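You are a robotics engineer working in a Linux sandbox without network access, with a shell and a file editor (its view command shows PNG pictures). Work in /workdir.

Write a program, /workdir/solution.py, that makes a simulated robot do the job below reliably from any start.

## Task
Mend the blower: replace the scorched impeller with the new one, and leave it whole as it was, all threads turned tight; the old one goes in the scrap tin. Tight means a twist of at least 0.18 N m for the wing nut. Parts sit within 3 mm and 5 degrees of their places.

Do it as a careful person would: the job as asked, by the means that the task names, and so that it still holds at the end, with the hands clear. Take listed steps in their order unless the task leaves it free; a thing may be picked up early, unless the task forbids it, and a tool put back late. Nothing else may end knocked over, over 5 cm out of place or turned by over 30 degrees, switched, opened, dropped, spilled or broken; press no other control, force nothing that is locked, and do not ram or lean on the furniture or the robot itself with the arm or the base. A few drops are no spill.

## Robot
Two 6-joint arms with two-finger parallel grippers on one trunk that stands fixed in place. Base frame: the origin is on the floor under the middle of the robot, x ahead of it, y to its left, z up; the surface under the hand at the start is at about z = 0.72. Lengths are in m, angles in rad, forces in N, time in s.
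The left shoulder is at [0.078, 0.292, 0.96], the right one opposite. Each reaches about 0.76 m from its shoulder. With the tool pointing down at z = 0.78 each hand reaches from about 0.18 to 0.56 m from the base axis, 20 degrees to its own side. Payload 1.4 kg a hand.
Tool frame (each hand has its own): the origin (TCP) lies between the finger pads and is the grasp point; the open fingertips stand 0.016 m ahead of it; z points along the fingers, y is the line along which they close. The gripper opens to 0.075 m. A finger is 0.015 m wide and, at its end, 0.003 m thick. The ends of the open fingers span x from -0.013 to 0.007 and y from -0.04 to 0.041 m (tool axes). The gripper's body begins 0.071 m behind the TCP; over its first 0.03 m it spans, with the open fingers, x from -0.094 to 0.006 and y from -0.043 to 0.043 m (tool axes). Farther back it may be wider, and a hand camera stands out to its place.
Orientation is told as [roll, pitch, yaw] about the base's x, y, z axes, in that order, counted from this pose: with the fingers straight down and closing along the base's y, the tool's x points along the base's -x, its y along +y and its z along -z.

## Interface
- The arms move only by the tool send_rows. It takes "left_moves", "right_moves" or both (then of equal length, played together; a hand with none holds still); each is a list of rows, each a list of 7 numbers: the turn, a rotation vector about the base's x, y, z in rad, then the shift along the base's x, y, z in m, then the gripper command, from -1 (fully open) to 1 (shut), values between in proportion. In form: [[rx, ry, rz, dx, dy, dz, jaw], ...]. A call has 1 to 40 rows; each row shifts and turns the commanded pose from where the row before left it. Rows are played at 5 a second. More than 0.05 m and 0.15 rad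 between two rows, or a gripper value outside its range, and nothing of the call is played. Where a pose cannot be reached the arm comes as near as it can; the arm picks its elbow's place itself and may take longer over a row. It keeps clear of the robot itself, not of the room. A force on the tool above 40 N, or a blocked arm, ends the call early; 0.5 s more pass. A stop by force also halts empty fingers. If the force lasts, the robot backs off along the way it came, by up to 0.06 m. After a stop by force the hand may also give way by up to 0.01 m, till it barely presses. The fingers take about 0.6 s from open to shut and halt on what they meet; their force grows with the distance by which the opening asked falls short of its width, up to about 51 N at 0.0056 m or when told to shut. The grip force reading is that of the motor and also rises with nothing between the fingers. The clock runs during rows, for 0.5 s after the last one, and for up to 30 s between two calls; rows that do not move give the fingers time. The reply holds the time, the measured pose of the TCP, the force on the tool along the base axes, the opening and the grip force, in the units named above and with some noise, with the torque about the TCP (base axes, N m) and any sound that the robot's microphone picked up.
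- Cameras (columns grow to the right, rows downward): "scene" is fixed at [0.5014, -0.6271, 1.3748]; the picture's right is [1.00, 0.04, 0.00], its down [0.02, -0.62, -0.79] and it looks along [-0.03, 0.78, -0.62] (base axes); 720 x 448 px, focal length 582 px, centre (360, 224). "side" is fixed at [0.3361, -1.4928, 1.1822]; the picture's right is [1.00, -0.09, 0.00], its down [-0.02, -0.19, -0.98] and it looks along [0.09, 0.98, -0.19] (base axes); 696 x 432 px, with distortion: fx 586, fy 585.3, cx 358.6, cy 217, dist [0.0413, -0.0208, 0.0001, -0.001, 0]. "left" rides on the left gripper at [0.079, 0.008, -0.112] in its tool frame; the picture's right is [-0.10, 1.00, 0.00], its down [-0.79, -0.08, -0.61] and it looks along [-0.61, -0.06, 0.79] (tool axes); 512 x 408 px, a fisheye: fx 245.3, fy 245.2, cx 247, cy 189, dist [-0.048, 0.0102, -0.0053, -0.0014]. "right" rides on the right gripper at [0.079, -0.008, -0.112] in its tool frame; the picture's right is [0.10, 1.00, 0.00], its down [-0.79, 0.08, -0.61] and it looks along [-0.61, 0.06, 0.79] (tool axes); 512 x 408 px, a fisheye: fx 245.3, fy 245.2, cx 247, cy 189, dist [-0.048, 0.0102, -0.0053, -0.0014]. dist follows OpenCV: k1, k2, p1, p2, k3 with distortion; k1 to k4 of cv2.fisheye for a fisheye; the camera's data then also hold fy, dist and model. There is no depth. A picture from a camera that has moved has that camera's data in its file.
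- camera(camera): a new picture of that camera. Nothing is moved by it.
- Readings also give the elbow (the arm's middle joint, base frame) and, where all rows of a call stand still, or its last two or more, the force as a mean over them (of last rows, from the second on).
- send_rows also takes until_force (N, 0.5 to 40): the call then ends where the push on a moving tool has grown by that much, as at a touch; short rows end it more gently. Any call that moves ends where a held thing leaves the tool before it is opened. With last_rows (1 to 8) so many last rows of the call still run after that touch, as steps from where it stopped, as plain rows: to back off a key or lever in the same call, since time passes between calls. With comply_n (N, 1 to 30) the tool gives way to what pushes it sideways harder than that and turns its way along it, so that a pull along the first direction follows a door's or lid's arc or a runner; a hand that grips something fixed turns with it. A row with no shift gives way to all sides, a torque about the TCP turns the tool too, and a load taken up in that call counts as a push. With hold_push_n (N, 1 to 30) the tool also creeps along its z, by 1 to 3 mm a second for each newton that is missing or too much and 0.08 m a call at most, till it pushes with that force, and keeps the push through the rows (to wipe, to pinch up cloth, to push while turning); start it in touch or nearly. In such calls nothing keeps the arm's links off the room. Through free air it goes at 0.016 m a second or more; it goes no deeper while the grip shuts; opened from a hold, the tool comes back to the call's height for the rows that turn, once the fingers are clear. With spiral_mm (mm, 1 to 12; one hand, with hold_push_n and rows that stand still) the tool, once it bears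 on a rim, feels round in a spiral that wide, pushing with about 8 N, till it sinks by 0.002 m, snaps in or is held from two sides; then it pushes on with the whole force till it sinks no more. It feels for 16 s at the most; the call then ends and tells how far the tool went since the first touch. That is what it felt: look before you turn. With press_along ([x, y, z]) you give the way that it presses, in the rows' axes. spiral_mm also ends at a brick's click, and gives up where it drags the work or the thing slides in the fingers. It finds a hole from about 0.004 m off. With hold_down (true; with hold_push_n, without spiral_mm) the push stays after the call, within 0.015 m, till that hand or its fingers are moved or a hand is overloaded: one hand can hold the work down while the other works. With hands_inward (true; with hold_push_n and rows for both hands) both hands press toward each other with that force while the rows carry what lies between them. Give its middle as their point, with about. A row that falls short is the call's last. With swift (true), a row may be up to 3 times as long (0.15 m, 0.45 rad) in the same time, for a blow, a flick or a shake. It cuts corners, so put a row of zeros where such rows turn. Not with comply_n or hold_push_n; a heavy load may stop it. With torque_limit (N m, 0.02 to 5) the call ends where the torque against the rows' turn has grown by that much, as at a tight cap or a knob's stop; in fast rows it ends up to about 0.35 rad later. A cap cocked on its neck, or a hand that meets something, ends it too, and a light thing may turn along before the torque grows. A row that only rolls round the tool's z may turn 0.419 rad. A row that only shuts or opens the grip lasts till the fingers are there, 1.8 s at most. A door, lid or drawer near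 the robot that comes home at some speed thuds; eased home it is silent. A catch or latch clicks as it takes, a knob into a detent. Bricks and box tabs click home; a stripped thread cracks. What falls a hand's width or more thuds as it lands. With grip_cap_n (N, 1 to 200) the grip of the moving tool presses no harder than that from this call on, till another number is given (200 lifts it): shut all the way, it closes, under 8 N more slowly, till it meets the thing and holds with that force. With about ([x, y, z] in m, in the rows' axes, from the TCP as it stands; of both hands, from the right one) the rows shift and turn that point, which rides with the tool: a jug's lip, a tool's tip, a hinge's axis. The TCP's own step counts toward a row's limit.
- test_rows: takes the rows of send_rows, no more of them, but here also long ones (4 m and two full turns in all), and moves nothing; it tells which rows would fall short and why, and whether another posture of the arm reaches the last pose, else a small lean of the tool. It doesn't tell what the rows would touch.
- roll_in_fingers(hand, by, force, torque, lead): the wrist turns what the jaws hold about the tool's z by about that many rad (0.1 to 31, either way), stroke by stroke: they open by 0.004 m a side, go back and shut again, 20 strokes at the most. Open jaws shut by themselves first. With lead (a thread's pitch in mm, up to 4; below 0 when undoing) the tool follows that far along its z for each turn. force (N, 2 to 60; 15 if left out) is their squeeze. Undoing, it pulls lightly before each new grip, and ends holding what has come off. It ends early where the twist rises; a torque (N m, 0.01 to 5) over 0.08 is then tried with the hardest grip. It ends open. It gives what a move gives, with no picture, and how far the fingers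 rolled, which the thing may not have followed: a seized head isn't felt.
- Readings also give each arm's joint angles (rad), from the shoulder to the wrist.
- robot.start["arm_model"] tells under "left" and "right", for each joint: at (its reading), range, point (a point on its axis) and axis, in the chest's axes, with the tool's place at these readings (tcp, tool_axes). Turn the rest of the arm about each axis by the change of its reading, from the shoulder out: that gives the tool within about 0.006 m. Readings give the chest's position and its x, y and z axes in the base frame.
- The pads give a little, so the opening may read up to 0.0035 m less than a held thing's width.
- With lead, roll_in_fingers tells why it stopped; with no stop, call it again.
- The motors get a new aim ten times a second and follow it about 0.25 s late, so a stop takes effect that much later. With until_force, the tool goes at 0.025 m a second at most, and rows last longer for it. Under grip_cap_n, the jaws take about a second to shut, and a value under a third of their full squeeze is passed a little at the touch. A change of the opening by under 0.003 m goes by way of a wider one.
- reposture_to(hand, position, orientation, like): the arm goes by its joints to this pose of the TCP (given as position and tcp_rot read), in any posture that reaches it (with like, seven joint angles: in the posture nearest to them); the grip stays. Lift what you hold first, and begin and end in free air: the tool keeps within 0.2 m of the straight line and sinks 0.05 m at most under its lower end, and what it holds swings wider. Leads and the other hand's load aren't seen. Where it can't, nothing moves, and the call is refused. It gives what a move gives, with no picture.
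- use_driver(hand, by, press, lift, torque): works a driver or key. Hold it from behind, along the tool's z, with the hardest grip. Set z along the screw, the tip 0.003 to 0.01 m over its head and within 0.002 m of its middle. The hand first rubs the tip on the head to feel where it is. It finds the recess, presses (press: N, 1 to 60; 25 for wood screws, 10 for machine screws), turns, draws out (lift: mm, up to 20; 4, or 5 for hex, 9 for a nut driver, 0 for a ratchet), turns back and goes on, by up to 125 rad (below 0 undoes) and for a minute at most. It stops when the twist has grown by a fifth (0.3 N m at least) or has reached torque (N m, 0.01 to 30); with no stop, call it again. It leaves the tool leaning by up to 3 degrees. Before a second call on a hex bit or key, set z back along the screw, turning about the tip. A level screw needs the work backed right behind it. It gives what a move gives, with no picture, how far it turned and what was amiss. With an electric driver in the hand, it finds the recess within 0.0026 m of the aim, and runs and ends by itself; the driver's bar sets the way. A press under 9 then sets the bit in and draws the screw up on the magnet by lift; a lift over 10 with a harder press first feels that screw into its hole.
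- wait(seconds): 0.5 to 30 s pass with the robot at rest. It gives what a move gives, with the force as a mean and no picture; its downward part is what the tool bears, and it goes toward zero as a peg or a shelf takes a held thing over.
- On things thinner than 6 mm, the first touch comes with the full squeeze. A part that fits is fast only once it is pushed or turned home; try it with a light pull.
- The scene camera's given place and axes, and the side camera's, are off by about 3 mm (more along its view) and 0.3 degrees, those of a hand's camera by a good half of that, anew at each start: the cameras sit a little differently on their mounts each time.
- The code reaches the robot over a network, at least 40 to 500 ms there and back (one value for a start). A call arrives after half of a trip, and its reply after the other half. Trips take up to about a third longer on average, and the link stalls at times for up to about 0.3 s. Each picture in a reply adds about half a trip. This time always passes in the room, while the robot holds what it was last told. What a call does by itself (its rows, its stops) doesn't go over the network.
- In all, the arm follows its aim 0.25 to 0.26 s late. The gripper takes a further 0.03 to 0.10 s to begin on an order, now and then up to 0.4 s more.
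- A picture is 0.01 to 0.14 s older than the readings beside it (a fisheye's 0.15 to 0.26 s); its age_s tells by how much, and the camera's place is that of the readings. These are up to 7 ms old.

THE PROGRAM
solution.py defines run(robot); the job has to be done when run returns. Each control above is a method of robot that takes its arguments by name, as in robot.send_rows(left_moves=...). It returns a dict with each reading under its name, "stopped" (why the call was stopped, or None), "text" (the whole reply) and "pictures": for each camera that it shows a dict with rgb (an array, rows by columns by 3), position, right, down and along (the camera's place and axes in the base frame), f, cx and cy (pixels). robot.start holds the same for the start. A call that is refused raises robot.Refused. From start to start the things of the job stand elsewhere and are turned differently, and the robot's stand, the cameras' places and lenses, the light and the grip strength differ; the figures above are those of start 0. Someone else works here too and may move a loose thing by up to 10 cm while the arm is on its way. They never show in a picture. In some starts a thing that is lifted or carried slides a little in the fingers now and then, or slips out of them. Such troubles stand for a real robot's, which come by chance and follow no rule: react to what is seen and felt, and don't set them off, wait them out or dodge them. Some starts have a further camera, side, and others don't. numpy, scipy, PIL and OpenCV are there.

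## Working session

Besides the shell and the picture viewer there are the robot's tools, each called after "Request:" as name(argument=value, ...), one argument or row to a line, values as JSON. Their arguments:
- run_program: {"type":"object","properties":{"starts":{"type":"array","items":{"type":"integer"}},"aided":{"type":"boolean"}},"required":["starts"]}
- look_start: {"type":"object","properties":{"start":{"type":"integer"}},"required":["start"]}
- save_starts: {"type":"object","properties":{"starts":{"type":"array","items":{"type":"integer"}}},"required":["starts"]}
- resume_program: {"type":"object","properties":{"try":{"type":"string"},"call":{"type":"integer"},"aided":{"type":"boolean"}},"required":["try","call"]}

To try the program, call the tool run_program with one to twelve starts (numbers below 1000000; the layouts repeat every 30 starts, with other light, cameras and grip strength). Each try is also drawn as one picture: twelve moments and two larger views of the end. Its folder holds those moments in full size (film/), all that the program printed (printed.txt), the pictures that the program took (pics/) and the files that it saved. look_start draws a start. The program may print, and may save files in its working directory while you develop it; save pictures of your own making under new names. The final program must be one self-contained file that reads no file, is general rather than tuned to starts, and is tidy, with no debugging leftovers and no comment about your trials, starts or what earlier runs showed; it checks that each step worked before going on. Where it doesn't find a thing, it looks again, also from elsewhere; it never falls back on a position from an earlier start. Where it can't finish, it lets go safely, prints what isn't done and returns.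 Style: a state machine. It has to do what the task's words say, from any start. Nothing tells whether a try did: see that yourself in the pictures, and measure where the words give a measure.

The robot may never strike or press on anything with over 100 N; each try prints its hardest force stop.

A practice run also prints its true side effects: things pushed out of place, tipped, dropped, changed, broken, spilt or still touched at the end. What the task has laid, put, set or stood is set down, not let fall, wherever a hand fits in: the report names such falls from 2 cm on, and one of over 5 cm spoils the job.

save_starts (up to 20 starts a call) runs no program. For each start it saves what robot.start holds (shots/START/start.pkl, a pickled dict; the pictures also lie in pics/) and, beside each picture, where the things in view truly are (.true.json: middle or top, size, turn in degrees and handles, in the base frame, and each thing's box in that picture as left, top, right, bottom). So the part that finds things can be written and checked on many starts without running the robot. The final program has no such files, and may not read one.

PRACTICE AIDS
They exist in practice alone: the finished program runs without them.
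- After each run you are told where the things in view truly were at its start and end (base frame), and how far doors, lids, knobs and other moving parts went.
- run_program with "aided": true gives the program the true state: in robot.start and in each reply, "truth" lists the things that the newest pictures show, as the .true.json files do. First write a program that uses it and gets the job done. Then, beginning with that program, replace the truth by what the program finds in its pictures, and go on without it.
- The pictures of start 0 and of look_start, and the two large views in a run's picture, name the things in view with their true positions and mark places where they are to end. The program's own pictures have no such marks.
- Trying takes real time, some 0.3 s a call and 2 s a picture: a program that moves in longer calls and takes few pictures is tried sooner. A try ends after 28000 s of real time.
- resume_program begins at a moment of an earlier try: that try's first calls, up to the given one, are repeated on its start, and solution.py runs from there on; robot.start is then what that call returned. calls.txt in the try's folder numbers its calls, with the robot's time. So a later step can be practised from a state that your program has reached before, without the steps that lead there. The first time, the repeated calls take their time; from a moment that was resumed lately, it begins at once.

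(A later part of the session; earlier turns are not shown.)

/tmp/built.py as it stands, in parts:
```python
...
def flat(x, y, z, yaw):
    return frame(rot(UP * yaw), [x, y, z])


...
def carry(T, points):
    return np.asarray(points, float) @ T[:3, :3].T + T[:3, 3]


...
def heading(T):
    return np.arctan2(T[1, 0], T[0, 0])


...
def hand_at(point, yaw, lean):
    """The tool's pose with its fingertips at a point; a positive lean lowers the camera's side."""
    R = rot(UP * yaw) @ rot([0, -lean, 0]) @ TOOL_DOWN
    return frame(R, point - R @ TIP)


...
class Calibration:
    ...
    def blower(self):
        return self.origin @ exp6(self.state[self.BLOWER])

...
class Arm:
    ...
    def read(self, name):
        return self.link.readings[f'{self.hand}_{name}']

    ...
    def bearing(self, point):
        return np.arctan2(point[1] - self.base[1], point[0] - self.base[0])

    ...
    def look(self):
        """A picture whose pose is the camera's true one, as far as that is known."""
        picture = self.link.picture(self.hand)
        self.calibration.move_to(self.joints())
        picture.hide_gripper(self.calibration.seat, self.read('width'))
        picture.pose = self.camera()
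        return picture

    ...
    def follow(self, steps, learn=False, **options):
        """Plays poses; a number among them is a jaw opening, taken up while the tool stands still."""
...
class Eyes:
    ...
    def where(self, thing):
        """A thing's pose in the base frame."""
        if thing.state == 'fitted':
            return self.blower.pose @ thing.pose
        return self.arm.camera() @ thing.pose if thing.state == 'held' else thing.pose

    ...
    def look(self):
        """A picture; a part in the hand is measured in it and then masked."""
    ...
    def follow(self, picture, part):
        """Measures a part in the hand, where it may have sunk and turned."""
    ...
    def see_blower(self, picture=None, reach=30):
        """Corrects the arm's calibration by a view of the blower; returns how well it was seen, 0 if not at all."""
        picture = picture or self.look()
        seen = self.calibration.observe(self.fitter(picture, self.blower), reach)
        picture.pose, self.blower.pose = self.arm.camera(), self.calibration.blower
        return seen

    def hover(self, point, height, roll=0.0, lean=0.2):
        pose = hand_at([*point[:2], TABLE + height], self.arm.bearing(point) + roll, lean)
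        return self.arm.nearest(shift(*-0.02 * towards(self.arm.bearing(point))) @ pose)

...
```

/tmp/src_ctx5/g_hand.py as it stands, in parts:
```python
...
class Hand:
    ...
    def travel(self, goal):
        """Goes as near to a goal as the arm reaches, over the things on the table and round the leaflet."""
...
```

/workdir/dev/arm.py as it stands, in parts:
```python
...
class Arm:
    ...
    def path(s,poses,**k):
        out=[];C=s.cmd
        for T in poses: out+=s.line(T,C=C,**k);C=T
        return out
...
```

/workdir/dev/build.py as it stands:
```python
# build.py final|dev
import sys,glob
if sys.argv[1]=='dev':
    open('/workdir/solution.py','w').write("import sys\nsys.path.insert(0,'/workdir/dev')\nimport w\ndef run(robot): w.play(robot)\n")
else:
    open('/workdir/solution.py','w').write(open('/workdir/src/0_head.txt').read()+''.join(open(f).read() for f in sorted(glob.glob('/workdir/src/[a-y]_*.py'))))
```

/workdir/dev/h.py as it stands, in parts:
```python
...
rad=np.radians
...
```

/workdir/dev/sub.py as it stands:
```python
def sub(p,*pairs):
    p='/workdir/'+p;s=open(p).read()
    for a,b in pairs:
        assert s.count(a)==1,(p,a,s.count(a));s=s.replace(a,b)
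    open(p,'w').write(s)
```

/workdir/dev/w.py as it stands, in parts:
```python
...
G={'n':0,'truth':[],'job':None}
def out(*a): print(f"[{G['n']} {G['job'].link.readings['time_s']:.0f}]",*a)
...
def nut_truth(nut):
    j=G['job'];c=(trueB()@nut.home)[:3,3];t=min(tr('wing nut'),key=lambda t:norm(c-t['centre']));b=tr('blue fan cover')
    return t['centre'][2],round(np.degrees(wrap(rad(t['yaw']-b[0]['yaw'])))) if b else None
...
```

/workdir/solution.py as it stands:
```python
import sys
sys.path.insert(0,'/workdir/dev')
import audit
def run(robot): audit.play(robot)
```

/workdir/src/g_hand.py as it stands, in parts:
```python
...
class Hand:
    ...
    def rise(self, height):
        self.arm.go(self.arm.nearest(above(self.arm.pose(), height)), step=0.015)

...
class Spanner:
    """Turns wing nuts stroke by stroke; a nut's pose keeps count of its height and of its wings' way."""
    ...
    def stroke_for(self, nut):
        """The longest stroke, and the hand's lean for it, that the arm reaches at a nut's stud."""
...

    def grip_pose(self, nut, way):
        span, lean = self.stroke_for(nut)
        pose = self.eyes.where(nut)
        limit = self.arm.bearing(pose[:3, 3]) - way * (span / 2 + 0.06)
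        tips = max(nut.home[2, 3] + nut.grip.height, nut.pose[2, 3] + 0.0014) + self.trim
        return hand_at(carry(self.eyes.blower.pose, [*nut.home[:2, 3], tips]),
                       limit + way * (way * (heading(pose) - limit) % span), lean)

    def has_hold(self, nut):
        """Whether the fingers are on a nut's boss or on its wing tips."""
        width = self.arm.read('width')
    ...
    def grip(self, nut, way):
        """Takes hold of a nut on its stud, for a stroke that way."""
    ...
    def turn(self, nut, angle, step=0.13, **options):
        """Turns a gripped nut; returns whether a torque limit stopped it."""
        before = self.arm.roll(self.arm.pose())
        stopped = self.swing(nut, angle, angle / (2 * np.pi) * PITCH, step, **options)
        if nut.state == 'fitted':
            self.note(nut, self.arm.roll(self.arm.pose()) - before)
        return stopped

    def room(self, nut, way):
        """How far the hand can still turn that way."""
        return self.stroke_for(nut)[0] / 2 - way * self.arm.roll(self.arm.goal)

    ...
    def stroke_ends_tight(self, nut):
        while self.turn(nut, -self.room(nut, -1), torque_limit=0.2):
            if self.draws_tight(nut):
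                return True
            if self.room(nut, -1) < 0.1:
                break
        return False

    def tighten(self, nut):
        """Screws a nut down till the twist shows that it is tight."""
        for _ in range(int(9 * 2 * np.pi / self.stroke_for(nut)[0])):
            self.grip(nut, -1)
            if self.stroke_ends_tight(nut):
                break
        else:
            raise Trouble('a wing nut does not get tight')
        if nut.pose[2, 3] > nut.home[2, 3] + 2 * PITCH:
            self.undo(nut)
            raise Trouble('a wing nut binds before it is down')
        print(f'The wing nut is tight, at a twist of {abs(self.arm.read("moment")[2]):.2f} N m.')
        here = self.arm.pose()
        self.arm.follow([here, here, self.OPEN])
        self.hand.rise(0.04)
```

```bash
cd /workdir; python dev/build.py final; ls runs | tail -30; cat dev/ends.py
```

```text
028_start30
028_start31
028_start32
028_start33
028_start34
028_start35
028_start36
028_start37
028_start38
028_start39
028_start40
028_start41
029_start39
030_start66
030_start67
030_start68
030_start69
030_start70
030_start71
030_start72
030_start73
030_start74
030_start75
030_start76
030_start77
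031_start71
032_start101
032_start131
032_start71
032_start96
import sys,re
# ends.py run nlines: the last strokes of each nut
for d in sys.argv[2:]:
    ls=open(f'/workdir/runs/{d}/out.txt').read().split('\n');print('==',d)
    for i,l in enumerate(ls):
        if 'CHECK wing nut on the blower' in l:
            seg=[x for x in ls[i-70:i] if re.search(r' turn | NUT |Trouble',x)][-int(sys.argv[1]):]
            for x in seg:
                x=re.sub(r'^\[(\d+) \d+\] +',r'\1 ',x);x=re.sub(r'miss \[.*?\] ','',x);x=re.sub(r' +',' ',x).replace('False','').replace('0.0','.0').replace(', ',' ').replace('turn ','');print(x[:120])
            print('--')
        if 'AUDIT' in l: print(l)
```

```bash
cd /workdir; python dev/ends.py 14 032_start101 032_start131 032_start71 032_start96
```

```text
== 032_start101
899 NUT 0.808 145
900 -90  z 78.0 Mz .07 w .0132 trim .0 M [.07 .04] F [10.3 -2.6 3.1] tip [74. -0.6 77.9] yawB 53
906 NUT 0.807 55
907 -90  z 77.7 Mz .06 w .0324 trim .0 M [.05 -0.12] F [-8.1 0.2 -0.5] tip [74.1 -0.5 77.6] yawB 53
914 NUT 0.807 -36
915 -90  z 77.5 Mz .06 w .0132 trim .0 M [.08 .01] F [-1.0 -1.0 1.0] tip [75.2 0.9 77.9] yawB 53
922 NUT 0.807 -125
923 -91  z 77.2 Mz .07 w .0323 trim .0 M [0.11 -.07] F [-4.8 0.6 .0] tip [75.5 1.1 78.2] yawB 53
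929 NUT 0.807 145
930 -90  z 77.0 Mz .01 w .0133 trim .0 M [0.13 -0.13] F [-6.4 1.1 0.7] tip [75.3 1.4 78.7] yawB 53
937 NUT 0.806 56
938 -90 True z 77.0 Mz .05 w .0324 trim .0 M [0.19 0.11] F [-4.3 0.5 0.4] tip [75.6 0.5 76.8] yawB -38
939 -7  z 77.0 Mz 0.63 w .0326 trim .0 M [0.16 -.05] F [4.9 -3.6 0.4] tip [76.4 -0.1 77.3] yawB -42
940 -7  z 76.9 Mz 0.71 w .0327 trim .0 M [-.06 -0.23] F [-2.7 -0.5 0.2] tip [76.3 -0.9 78.3] yawB -48
--
1157 NUT 0.806 56
1158 -90  z 76.2 Mz .03 w .0312 trim .0 M [0.13 -0.33] F [-6.6 1.1 1.0] tip [-71. -0. 79.4] yawB 36
1170 NUT 0.806 -31
1171 -91  z 76.0 Mz .09 w .0123 trim .0 M [.07 -.02] F [-4.7 1.5 0.7] tip [-71. 0.1 77.6] yawB 37
1178 NUT 0.805 -122
1179 -91  z 76.0 Mz .03 w .0309 trim .0 M [.07 -0.12] F [-2.6 0.5 0.9] tip [-71.2 -0.1 78.2] yawB 36
1186 NUT 0.805 149
1187 -90 True z 76.0 Mz -.09 w .0125 trim .0 M [.09 .06] F [3.8 -1.3 1.7] tip [-70.5 0.7 79. ] yawB 76
1188 -7  z 76.0 Mz 0.3 w .0125 trim .0 M [-.09 .06] F [2.2 -2.0 1.3] tip [-70.2 0.9 78.6] yawB 71
1189 -7  z 76.0 Mz 0.36 w .0126 trim .0 M [.01 .03] F [-5.3 2.0 -0.4] tip [-70.3 1.2 78.3] yawB 65
1190 -7  z 76.0 Mz 0.5 w .0126 trim .0 M [-.02 -.08] F [-9.4 3.5 0.5] tip [-71.5 1.3 78. ] yawB 58
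1191 -7  z 76.0 Mz 0.2 w .0126 trim .0 M [-0.13 -0.17] F [-7.3 3.1 0.3] tip [-70.2 0.9 77.9] yawB 50
1192 -7  z 76.0 Mz 0.6 w .0125 trim .0 M [-.08 -.01] F [-5.9 1.9 0.2] tip [-72.3 1.4 78.2] yawB 45
1193 -7  z 76.0 Mz 0.72 w .0126 trim .0 M [.07 0.19] F [3.4 -2.8 1.0] tip [-70.2 0.4 78.4] yawB 39
--
[1210 1972] AUDIT (0.806, 41) -> (0.806, 33) [0.4]
[1229 1998] AUDIT (0.805, 65) -> (0.805, 61) [0.29, 0.08, 0.17, 0.15]
== 032_start131
937 NUT 0.805 140
938 -90  z 76.0 Mz .06 w .0129 trim .0 M [.0 -.08] F [-3.3 1.2 .0] tip [76. 1.9 77.8] yawB 53
946 NUT 0.805 51
947 -90  z 76.0 Mz 0.12 w .0329 trim .0 M [.09 .0] F [-5.4 0.3 -0.1] tip [76.3 2.7 77.1] yawB 53
958 NUT 0.805 -39
959 -90 True z 76.0 Mz -.05 w .0133 trim .0 M [.03 .0] F [0.9 0.4 1.1] tip [75.3 0. 77.3] yawB -67
960 -7  z 76.0 Mz 0.26 w .0133 trim .0 M [-.01 -.07] F [5.7 -1.8 -0.4] tip [75.6 -0.2 78. ] yawB -72
961 -7  z 76.0 Mz 0.32 w .0133 trim .0 M [-.04 -.04] F [2.2 -1.9 -0.4] tip [75.3 0.1 77.9] yawB -78
962 -7  z 76.0 Mz 0.22 w .0131 trim .0 M [-0.11 .01] F [-5.2 2.1 -4.8] tip [74.6 0. 77.9] yawB -86
963 -7  z 76.0 Mz 0.14 w .0127 trim .0 M [.08 .01] F [-1.7 -0.7 .0] tip [75.3 1. 77.1] yawB 87
964 -7  z 76.0 Mz 0.2 w .0124 trim .0 M [-0.12 -0.18] F [-4.7 1.0 -0.8] tip [74.9 0.9 76.9] yawB 81
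965 -25 True z 76.0 Mz -.09 w .0124 trim .0 M [-.02 -.03] F [5.9 -1.3 1.4] tip [75. 0.7 77.1] yawB 72
966 -7  z 76.0 Mz 0.41 w .0125 trim .0 M [-0.11 -0.21] F [-6.3 1.2 -1.3] tip [74.8 1.3 76.6] yawB 68
967 -7  z 76.0 Mz 0.51 w .0125 trim .0 M [.02 -.03] F [-0.2 -0.5 -0.2] tip [74.7 1.3 76.7] yawB 62
--
1156 NUT 0.806 -53
1157 -90  z 77.0 Mz .05 w .0129 trim .0 M [0.12 -.09] F [-0.2 -1.5 2.4] tip [-71.6 -0.2 82.2] yawB 37
1164 NUT 0.806 -142
1165 -91 True z 76.9 Mz -0.1 w .0326 trim .0 M [0.15 -.01] F [-3.6 1.6 -0.3] tip [-69.6 -0.6 78.3] yawB -63
1166 -7  z 76.9 Mz 0.23 w .0326 trim .0 M [0.27 0.13] F [7.9 -5.9 0.3] tip [-69.8 -1.2 79.1] yawB -69
1167 -7  z 76.9 Mz 0.17 w .0326 trim .0 M [0.24 .09] F [4.6 -3.0 0.2] tip [-69.9 -1.2 78.9] yawB -75
1168 -7  z 76.9 Mz 0.16 w .0326 trim .0 M [0.19 .08] F [2.7 -1.6 -1.0] tip [-70.3 -0.9 78.7] yawB -82
1169 -59  z 76.7 Mz 0.16 w .0326 trim .0 M [0.17 -0.33] F [-10.2 4.4 -0.5] tip [-71.2 0. 76.8] yawB 38
1175 NUT 0.806 129
1176 -92  z 76.5 Mz .05 w .0132 trim .0 M [-.01 -.09] F [-5.5 1.5 -0.6] tip [-70.9 0.5 78.5] yawB 37
1182 NUT 0.806 39
1183 -91 True z 76.4 Mz -.02 w .0327 trim .0 M [0.23 0.15] F [-3.5 2.0 -2.4] tip [-70.8 1.1 77.5] yawB -57
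1184 -7  z 76.4 Mz 0.54 w .0327 trim .0 M [0.45 0.38] F [5.9 -5.8 0.1] tip [-70.7 0.5 78. ] yawB -61
1185 -7  z 76.4 Mz 0.75 w .0327 trim .0 M [0.34 0.61] F [1.3 -2.0 -1.1] tip [-71.6 1.1 77.9] yawB -66
--
[1204 1712] AUDIT (0.805, -93) -> (0.805, -105) [0.13, 0.3, 0.18, 0.18]
[1224 1735] AUDIT (0.806, 26) -> (0.806, -1) [0.13, 0.13, 0.12, 0.19]
== 032_start71
961 NUT 0.806 -145
962 -91  z 76.5 Mz 0.12 w .0312 trim .0 M [.0 .03] F [-0.1 -0.2 2.7] tip [73.1 1.7 77.5] yawB 53
969 NUT 0.806 123
970 -90  z 76.2 Mz .04 w .0125 trim .0 M [-0.1 0.14] F [-7.9 2.1 1.5] tip [73.6 2.6 77.1] yawB 52
981 NUT 0.806 32
982 -90  z 76.0 Mz .08 w .0124 trim .0 M [.03 0.18] F [4.6 -0.5 2.2] tip [70.5 -2.7 77.1] yawB 53
989 NUT 0.805 -108
990 -90  z 76.0 Mz .02 w .0312 trim .0 M [.06 -0.11] F [-4.4 1.7 1.3] tip [73.4 0.1 77.6] yawB 52
997 NUT 0.805 164
998 -90 True z 76.0 Mz -.06 w .0124 trim .0 M [-.03 0.12] F [1.9 0.4 0.3] tip [73.7 0.3 78.9] yawB -90
999 -7  z 76.0 Mz 0.37 w .0124 trim .0 M [-0.14 .03] F [-7.2 1.2 1.4] tip [74.3 0.8 78.3] yawB 85
1000 -7  z 76.0 Mz 0.36 w .0124 trim .0 M [-.06 .07] F [-4.0 1.0 1.5] tip [74.6 0.8 78.4] yawB 79
1001 -7  z 76.0 Mz 0.45 w .0125 trim .0 M [-.02 -.08] F [-4.9 1.3 1.6] tip [74.2 0.7 78.3] yawB 73
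1002 -7  z 76.0 Mz 0.5 w .0125 trim .0 M [-0.11 0.19] F [-5.1 1.4 0.3] tip [72.3 0.3 78.3] yawB 66
--
1246 -64  z 76.2 Mz .09 w .0126 trim .0 M [.03 0.15] F [-5.6 1.8 0.4] tip [-65.4 4.7 78.3] yawB 36
1253 NUT 0.806 17
1254 -90  z 76.0 Mz .07 w .0315 trim .0 M [.02 -0.27] F [-5.7 2.6 1.2] tip [-70.4 0.8 78.8] yawB 36
1261 NUT 0.805 -73
1262 -90  z 76.0 Mz 0.12 w .0127 trim .0 M [0.15 .04] F [-2.0 0.9 -0.7] tip [-70.3 1. 78.3] yawB 36
1268 NUT 0.805 -164
1269 -91 True z 76.0 Mz .08 w .0307 trim .0 M [0.3 .03] F [0.3 -1.5 -2.6] tip [-70.4 3. 77.1] yawB -59
1270 -7  z 76.0 Mz 0.32 w .0307 trim .0 M [0.43 0.21] F [6.0 -6.6 0.6] tip [-70.4 3. 77.4] yawB -64
1271 -7  z 76.0 Mz .08 w .0125 trim .0 M [0.16 .09] F [2.9 -3.3 .0] tip [-71.2 6.5 79. ] yawB -72
1272 -7  z 76.0 Mz 0.11 w .0125 trim .0 M [-.04 -.06] F [-1.7 1.1 -0.9] tip [-70.6 7. 78.8] yawB -79
1273 -65 True z 76.0 Mz -.03 w .0125 trim .0 M [.05 .08] F [1.1 -1.3 0.5] tip [-68.2 6.9 78.7] yawB 70
1274 -7  z 76.0 Mz 0.36 w .0126 trim .0 M [0.25 -.04] F [1.4 -1.9 3.2] tip [-67.8 6.8 78.4] yawB 65
1275 -7  z 76.0 Mz 0.53 w .0128 trim .0 M [.02 -0.35] F [-7.4 2.6 -0.9] tip [-67.1 6.7 78. ] yawB 59
1276 -7  z 76.0 Mz 0.53 w .013 trim .0 M [0.1 -0.1] F [3.8 -4.3 1.9] tip [-66.8 5.7 78.2] yawB 52
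--
[1295 2063] AUDIT (0.805, 91) -> (0.805, 83) [0.22, 0.25, 0.26, 0.13]
[1313 2086] AUDIT (0.805, 73) -> (0.805, 72) [0.23, 0.24, 0.1, 0.38]
== 032_start96
588 -180  z 77.5 Mz .05 w .0122 trim .0 M [.03 .0] F [1.6 -0.2 0.7] tip [73.5 -0.8 80.8] yawB 7
595 NUT 0.807 -150
596 -180  z 77.0 Mz .07 w .0125 trim .0 M [.0 -0.19] F [-5.3 0.6 0.5] tip [74.2 -0.3 78. ] yawB 7
603 NUT 0.806 30
604 -180  z 76.5 Mz 0.12 w .0123 trim .0 M [-.01 -0.31] F [-10.6 2.3 -1.1] tip [74.7 0.2 76.7] yawB 7
610 NUT 0.806 -151
611 -180  z 76.0 Mz .03 w .0121 trim .0 M [0.12 .01] F [1.6 -0.9 2.0] tip [74.1 -0.8 79.2] yawB 7
619 NUT 0.805 30
620 -180 True z 76.0 Mz -.02 w .0127 trim .0 M [-.09 .05] F [-2.5 0.5 .0] tip [73.1 0.6 78.4] yawB -37
621 -7  z 76.0 Mz 0.25 w .0127 trim .0 M [-.06 -.04] F [3.6 -1.4 -0.6] tip [73.3 0.8 78.7] yawB -42
622 -7  z 76.0 Mz 0.29 w .0127 trim .0 M [.09 -.04] F [3.8 -1.8 -1.9] tip [73.4 0.8 78.9] yawB -49
623 -7  z 76.0 Mz 0.35 w .0128 trim .0 M [.04 .08] F [6.6 -1.9 -1.1] tip [73.4 0.7 78.8] yawB -55
624 -7  z 76.0 Mz 0.47 w .0128 trim .0 M [0.19 -.03] F [-0.1 -2.4 -2.3] tip [73.3 1. 78.6] yawB -61
625 -7  z 76.0 Mz 0.54 w .0128 trim .0 M [0.12 -0.13] F [-4.7 -1.1 -2.6] tip [73.7 1. 78.5] yawB -68
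--
717 -180  z 77.5 Mz .03 w .0133 trim .0 M [.09 0.15] F [4.1 -1.9 1.2] tip [-72.2 -1.3 81. ] yawB -9
723 NUT 0.806 -2
724 -180  z 77.0 Mz .02 w .0128 trim .0 M [.02 .08] F [-1.4 -0.1 0.9] tip [-72.9 -1.1 77.5] yawB -9
730 NUT 0.806 -178
731 -180  z 76.5 Mz .05 w .013 trim .0 M [0.1 .07] F [3.0 -2.7 0.8] tip [-72. -1.4 78.3] yawB -9
738 NUT 0.805 5
739 -180  z 76.0 Mz -.01 w .0123 trim .0 M [-.03 -.07] F [-0.5 0.7 0.4] tip [-73.8 -1. 80. ] yawB -9
745 NUT 0.805 -170
746 -180 True z 76.0 Mz -.06 w .0123 trim .0 M [-0.1 -.05] F [-1.3 0.7 -0.6] tip [-71.5 -0.7 78.8] yawB -57
747 -7  z 76.0 Mz 0.25 w .0124 trim .0 M [-.01 -.04] F [2.2 -0.8 -1.5] tip [-70.9 -0.9 79.2] yawB -62
748 -7  z 76.0 Mz 0.35 w .0124 trim .0 M [-.03 .01] F [2.5 -2.2 -2.2] tip [-71.3 -0.8 79.3] yawB -68
749 -7  z 76.0 Mz 0.38 w .0124 trim .0 M [-0.1 -0.11] F [-4.5 2.3 -2.4] tip [-72.3 -0.6 78.9] yawB -75
750 -7  z 76.0 Mz 0.44 w .0125 trim .0 M [-0.23 -0.13] F [-0.7 0.6 -3.1] tip [-71.6 -0.7 79.1] yawB -81
751 -7  z 76.0 Mz 0.53 w .0125 trim .0 M [-0.15 -0.28] F [-0.7 -1.8 -2.4] tip [-71.9 -0.7 79.2] yawB -88
--
[770 1334] AUDIT (0.805, -42) -> (0.805, -43) [0.2, 0.13, 0.11, 0.41]
[788 1356] AUDIT (0.805, 117) -> (0.805, 117) [0.24, 0.16, 0.13, 0.32]
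```

```bash
cd /workdir; ls runs/030_start71 runs/032_start96; for s in 96 101 131 71; do echo == $s; grep -E 'NUT|TAKE|DELIVER wing' runs/032_start$s/out.txt | head -34 | sed -E 's/\[[0-9]+ [0-9]+\] +//' | tr '\n' ';' | sed 's/NUT //g'; echo; done
```

```text
runs/030_start71:
calls.txt
film
film.png
pics
printed.txt
solution.py

runs/032_start96:
calls.txt
ck
film
film.png
looks
out.txt
pics
printed.txt
sends.pkl
solution.py
== 96
TAKE wing nut on the table 10;0.805 0;0.805 171;0.806 -9;0.806 170;0.807 -10;0.807 170;0.808 -11;0.808 169;0.809 -11;0.809 168;0.81 -13;0.81 166;0.811 -15;DELIVER wing nut on the table 10;TAKE wing nut on the table 9;0.805 0;0.805 7;0.805 -173;0.806 7;0.806 -174;0.807 6;0.807 -175;0.808 5;0.808 -175;0.809 4;0.809 -177;0.81 2;0.81 -178;DELIVER wing nut on the table 9;TAKE finger guard on the table 8;TAKE fan cover on the table 7;TAKE scorched impeller in the tin 6;TAKE new impeller on the blower 5;
== 101
TAKE wing nut on the table 10;0.805 0;0.805 36;0.805 126;0.806 -144;0.806 -54;0.806 36;0.806 126;0.807 -144;0.807 -54;0.807 40;0.807 129;0.808 -130;0.808 -39;0.808 51;0.808 142;0.809 -128;0.809 -37;0.809 55;0.809 147;0.81 -122;0.81 -32;0.81 60;0.81 149;0.811 -119;0.811 -30;DELIVER wing nut on the table 10;TAKE wing nut on the table 9;0.805 0;0.805 53;0.805 143;0.806 -127;0.806 -39;0.806 -14;
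== 131
TAKE wing nut on the table 10;0.805 0;0.805 37;0.805 127;0.806 -143;0.806 -53;0.806 37;0.806 127;0.807 -131;0.807 -39;0.807 51;0.807 141;0.808 -128;0.808 -36;0.808 54;0.808 146;0.809 -123;0.809 -32;0.809 59;0.809 148;0.81 -121;0.81 -31;0.81 60;0.81 149;0.811 -119;0.811 -29;DELIVER wing nut on the table 10;TAKE wing nut on the table 9;0.805 0;0.805 53;0.805 143;0.805 132;0.805 160;0.806 -109;
== 71
TAKE wing nut on the table 10;0.805 0;0.805 36;0.805 127;0.806 -137;0.806 -47;0.806 54;0.806 144;0.807 -73;0.807 17;0.807 106;0.807 -165;0.808 -75;0.808 13;0.808 106;0.808 -166;0.809 -75;0.809 13;0.809 105;0.809 -166;0.81 -75;0.81 13;0.81 104;0.81 -168;0.811 -75;DELIVER wing nut on the table 10;TAKE wing nut on the table 9;0.805 0;0.805 52;0.805 143;0.806 -128;0.806 -38;0.806 -74;0.806 -36;
```

```bash
cd /workdir; cat dev/res.py; cat dev/h.py; cat runs/032_start96/printed.txt | head
```

```text
# res.py run ck 'until expr' ['prepare code']: writes a dev stub that resumes from a checkpoint
import sys
run,ck,until=sys.argv[1:4];prep=sys.argv[4] if len(sys.argv)>4 else 'pass'
open('/workdir/solution.py','w').write(f"""import sys
sys.path.insert(0,'/workdir/dev')
import w
from w import *
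def prepare(job):
    {prep}
def run(robot): w.play(robot,'/workdir/runs/{run}/ck/{ck}.pkl',lambda job:{until},prepare)
""")
import sys,pickle,os,time,glob
src=''.join(open(f).read() for f in sorted(glob.glob('/workdir/src/[a-y]_*.py')))
_f=f'/tmp/built.py'
exec(compile(src,_f,'exec'))
try: open(_f,'w').write(src)
except Exception: pass
np.set_printoptions(suppress=True,linewidth=220,precision=4)
rad=np.radians
def mm(v): return (np.asarray(v)*1e3).round(1)
def tpose(t):
    if 'top' in t: return flat(*t['top'][:2],.72,rad(t['yaw']))
    return flat(*t['centre'][:2],t['foot_top_z'][0],rad(t['yaw']))
```

```bash
cd /workdir; cat > /tmp/e1.py <<'EOF'
import sys; sys.path.insert(0,'/workdir/dev')
from sub import sub
sub('src/g_hand.py',
('''    def grip_pose(self, nut, way):
        span, lean = self.stroke_for(nut)
        pose = self.eyes.where(nut)
        limit = self.arm.bearing(pose[:3, 3]) - way * (span / 2 + 0.06)
        tips = max(nut.home[2, 3] + nut.grip.height, nut.pose[2, 3] + 0.0014) + self.trim
        return hand_at(carry(self.eyes.blower.pose, [*nut.home[:2, 3], tips]),
                       limit + way * (way * (heading(pose) - limit) % span), lean)
''','''    def grip_pose(self, nut, way):
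        """The tool's pose for a stroke: low on the boss, or on the wing tips and well above the strap's edge."""
        span, lean = self.stroke_for(nut)
        pose = self.eyes.where(nut)
        limit = self.arm.bearing(pose[:3, 3]) - way * (span / 2 + 0.06)
        yaw = limit + way * (way * (heading(pose) - limit) % span)
        lowest = nut.home[2, 3] + nut.grip.height + 0.005 * abs(np.sin(yaw - heading(pose)))
        tips = max(lowest, nut.pose[2, 3] + 0.0014) + self.trim
        return hand_at(carry(self.eyes.blower.pose, [*nut.home[:2, 3], tips]), yaw, lean)
'''),
('''        """Screws a nut down till the twist shows that it is tight."""
        for _ in range(int(9 * 2 * np.pi / self.stroke_for(nut)[0])):
            self.grip(nut, -1)
            if self.stroke_ends_tight(nut):
                break
        else:
''','''        """Screws a nut on till it is tight; a twist before the last turn counts only if new grips meet it too."""
        twists = 0
        for _ in range(int(9 * 2 * np.pi / self.stroke_for(nut)[0])):
            self.grip(nut, -1)
            twists = twists + 1 if self.stroke_ends_tight(nut) else 0
            if twists >= (1 if nut.pose[2, 3] < nut.home[2, 3] + PITCH / 8 else 3):
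                break
            self.trim = min(self.trim + 0.001 * (twists > 0), 0.0025)
        else:
'''))
EOF
python /tmp/e1.py; cat dev/sub.py
cat > dev/audit.py <<'EOF'
# dev: measures how far each nut must be undone till its true height flips to .806
import w
from w import *
def unwind(j,nut,label):
    s=j.spanner
    try:
        j.eyes.travel(j.eyes.hover(j.eyes.where(nut)[:3,3],.14));j.eyes.see_blower();z,yaw=a=w.nut_truth(nut)
        nut.pose=flat(*nut.home[:3,3],rad(yaw));total=0;log=[];Ms=[];last=0
        def step(angle):
            nonlocal z,yaw,total,last
            if angle: s.turn(nut,angle)
            M=s.arm.read('moment')[2];j.eyes.look();z,y=w.nut_truth(nut);last=total;total+=(y-yaw+100)%360-100;yaw=y;log.append((total,M))
        for _ in range(8):
            s.grip(nut,1);step(0)
            while z<.8055 and s.room(nut,1)>0.02:
                step(.12 if total<35 and len(log)<12 or total>=175 else min(s.room(nut,1),rad(180-total)))
            if z>=.8055: break
            nut.pose=flat(*nut.pose[:3,3],rad(yaw))
        out('AUDIT',label,a,'flip at',last,total,' '.join(f'{t}:{m}' for t,m in log[:9]))
        here=s.arm.pose();s.arm.follow([here,here,s.OPEN]);s.hand.rise(.04)
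    except Exception as e: out('AUDIT failed',repr(e))
def play(robot,first=False,**k):
    if first:
        _undo=Spanner.undo
        def undo(s,nut):
            if len(G['job'].steps)>8: unwind(G['job'],nut,'first')
            _undo(s,nut)
        Spanner.undo=undo
    w.play(robot,**k);j=G['job']
    if j.steps: return
    for nut in j.eyes.nuts: unwind(j,nut,'end')
EOF
cat > solution.py <<'EOF'
import sys
sys.path.insert(0,'/workdir/dev')
import audit
def run(robot): audit.play(robot)
EOF
cd dev; python -c "import audit; print('ok')"; cat lay.py | head -30
```

```text
def sub(p,*pairs):
    p='/workdir/'+p;s=open(p).read()
    for a,b in pairs:
        assert s.count(a)==1,(p,a,s.count(a));s=s.replace(a,b)
    open(p,'w').write(s)
ok
from h import *
from common import load
from ov import sheet
ims=[]
for i in range(30):
    s,th=load(i);im=np.full((270,250,3),255,np.uint8)
    P=lambda p:(int((0.85-p[1])*190),int(255-p[0]*250*.95))
    P=lambda p:(int((0.85-p[1])*200),int(250-p[0]*200))
    def box(t,sx,sy,col,c=None):
        T=flat(*(c or t.get('centre',t.get('top')))[:2],0,rad(t['yaw']));cv2.polylines(im,[np.array([P(carry(T,[a*sx/2,b*sy/2,0])) for a,b in((1,1),(1,-1),(-1,-1),(-1,1))])],True,col,1)
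    for n,col in(('leaflet',(0,0,0)),('spares board',(0,160,0)),('blue fan cover',(0,0,255))):
        if n in th: box(th[n],*th[n]['size'][:2],col)
    if 'scrap tin' in th: box(th['scrap tin'],.15,.12,(255,0,0))
    if 'impeller' in th: cv2.circle(im,P(th['impeller']['centre']),6,(255,128,0),-1)
    cv2.circle(im,P([.06,.3]),3,(0,0,0),-1)
    for r in(.25,.5): cv2.circle(im,P([.06,.3]),int(r*200),(200,200,200),1)
    cv2.putText(im,str(i),(3,15),0,.5,(0,0,0));cv2.rectangle(im,(0,0),(249,269),(0,0,0));ims.append(im[30:])if 0 else ims.append(im)
    L=th.get('leaflet');B=th['blue fan cover']
    if L:
        TL=flat(*L['centre'][:2],0,rad(L['yaw']));f=lambda p:mm(carry(inv(TL),[*p[:2],0])[:2]+[0,.0965]).astype(int)
        print(i,L['size'],'yaw',L['yaw'],'blower',f(B['centre']),'tin',f(th['scrap tin'].get('top',th['scrap tin'].get('centre'))),'imp',f(th['impeller']['centre']) if 'impeller' in th else None,'base',f([.06,.3]))
sheet(ims,6,'/tmp/lay.png')
```

```bash
cd /workdir; sed -i "s/len(G\['job'\].steps)>8/len(G['job'].steps)>9 and not G['job'].failures/" dev/audit.py; sed -i 's/audit.play(robot)/audit.play(robot,first=True)/' solution.py
```

```text
(no output)
```

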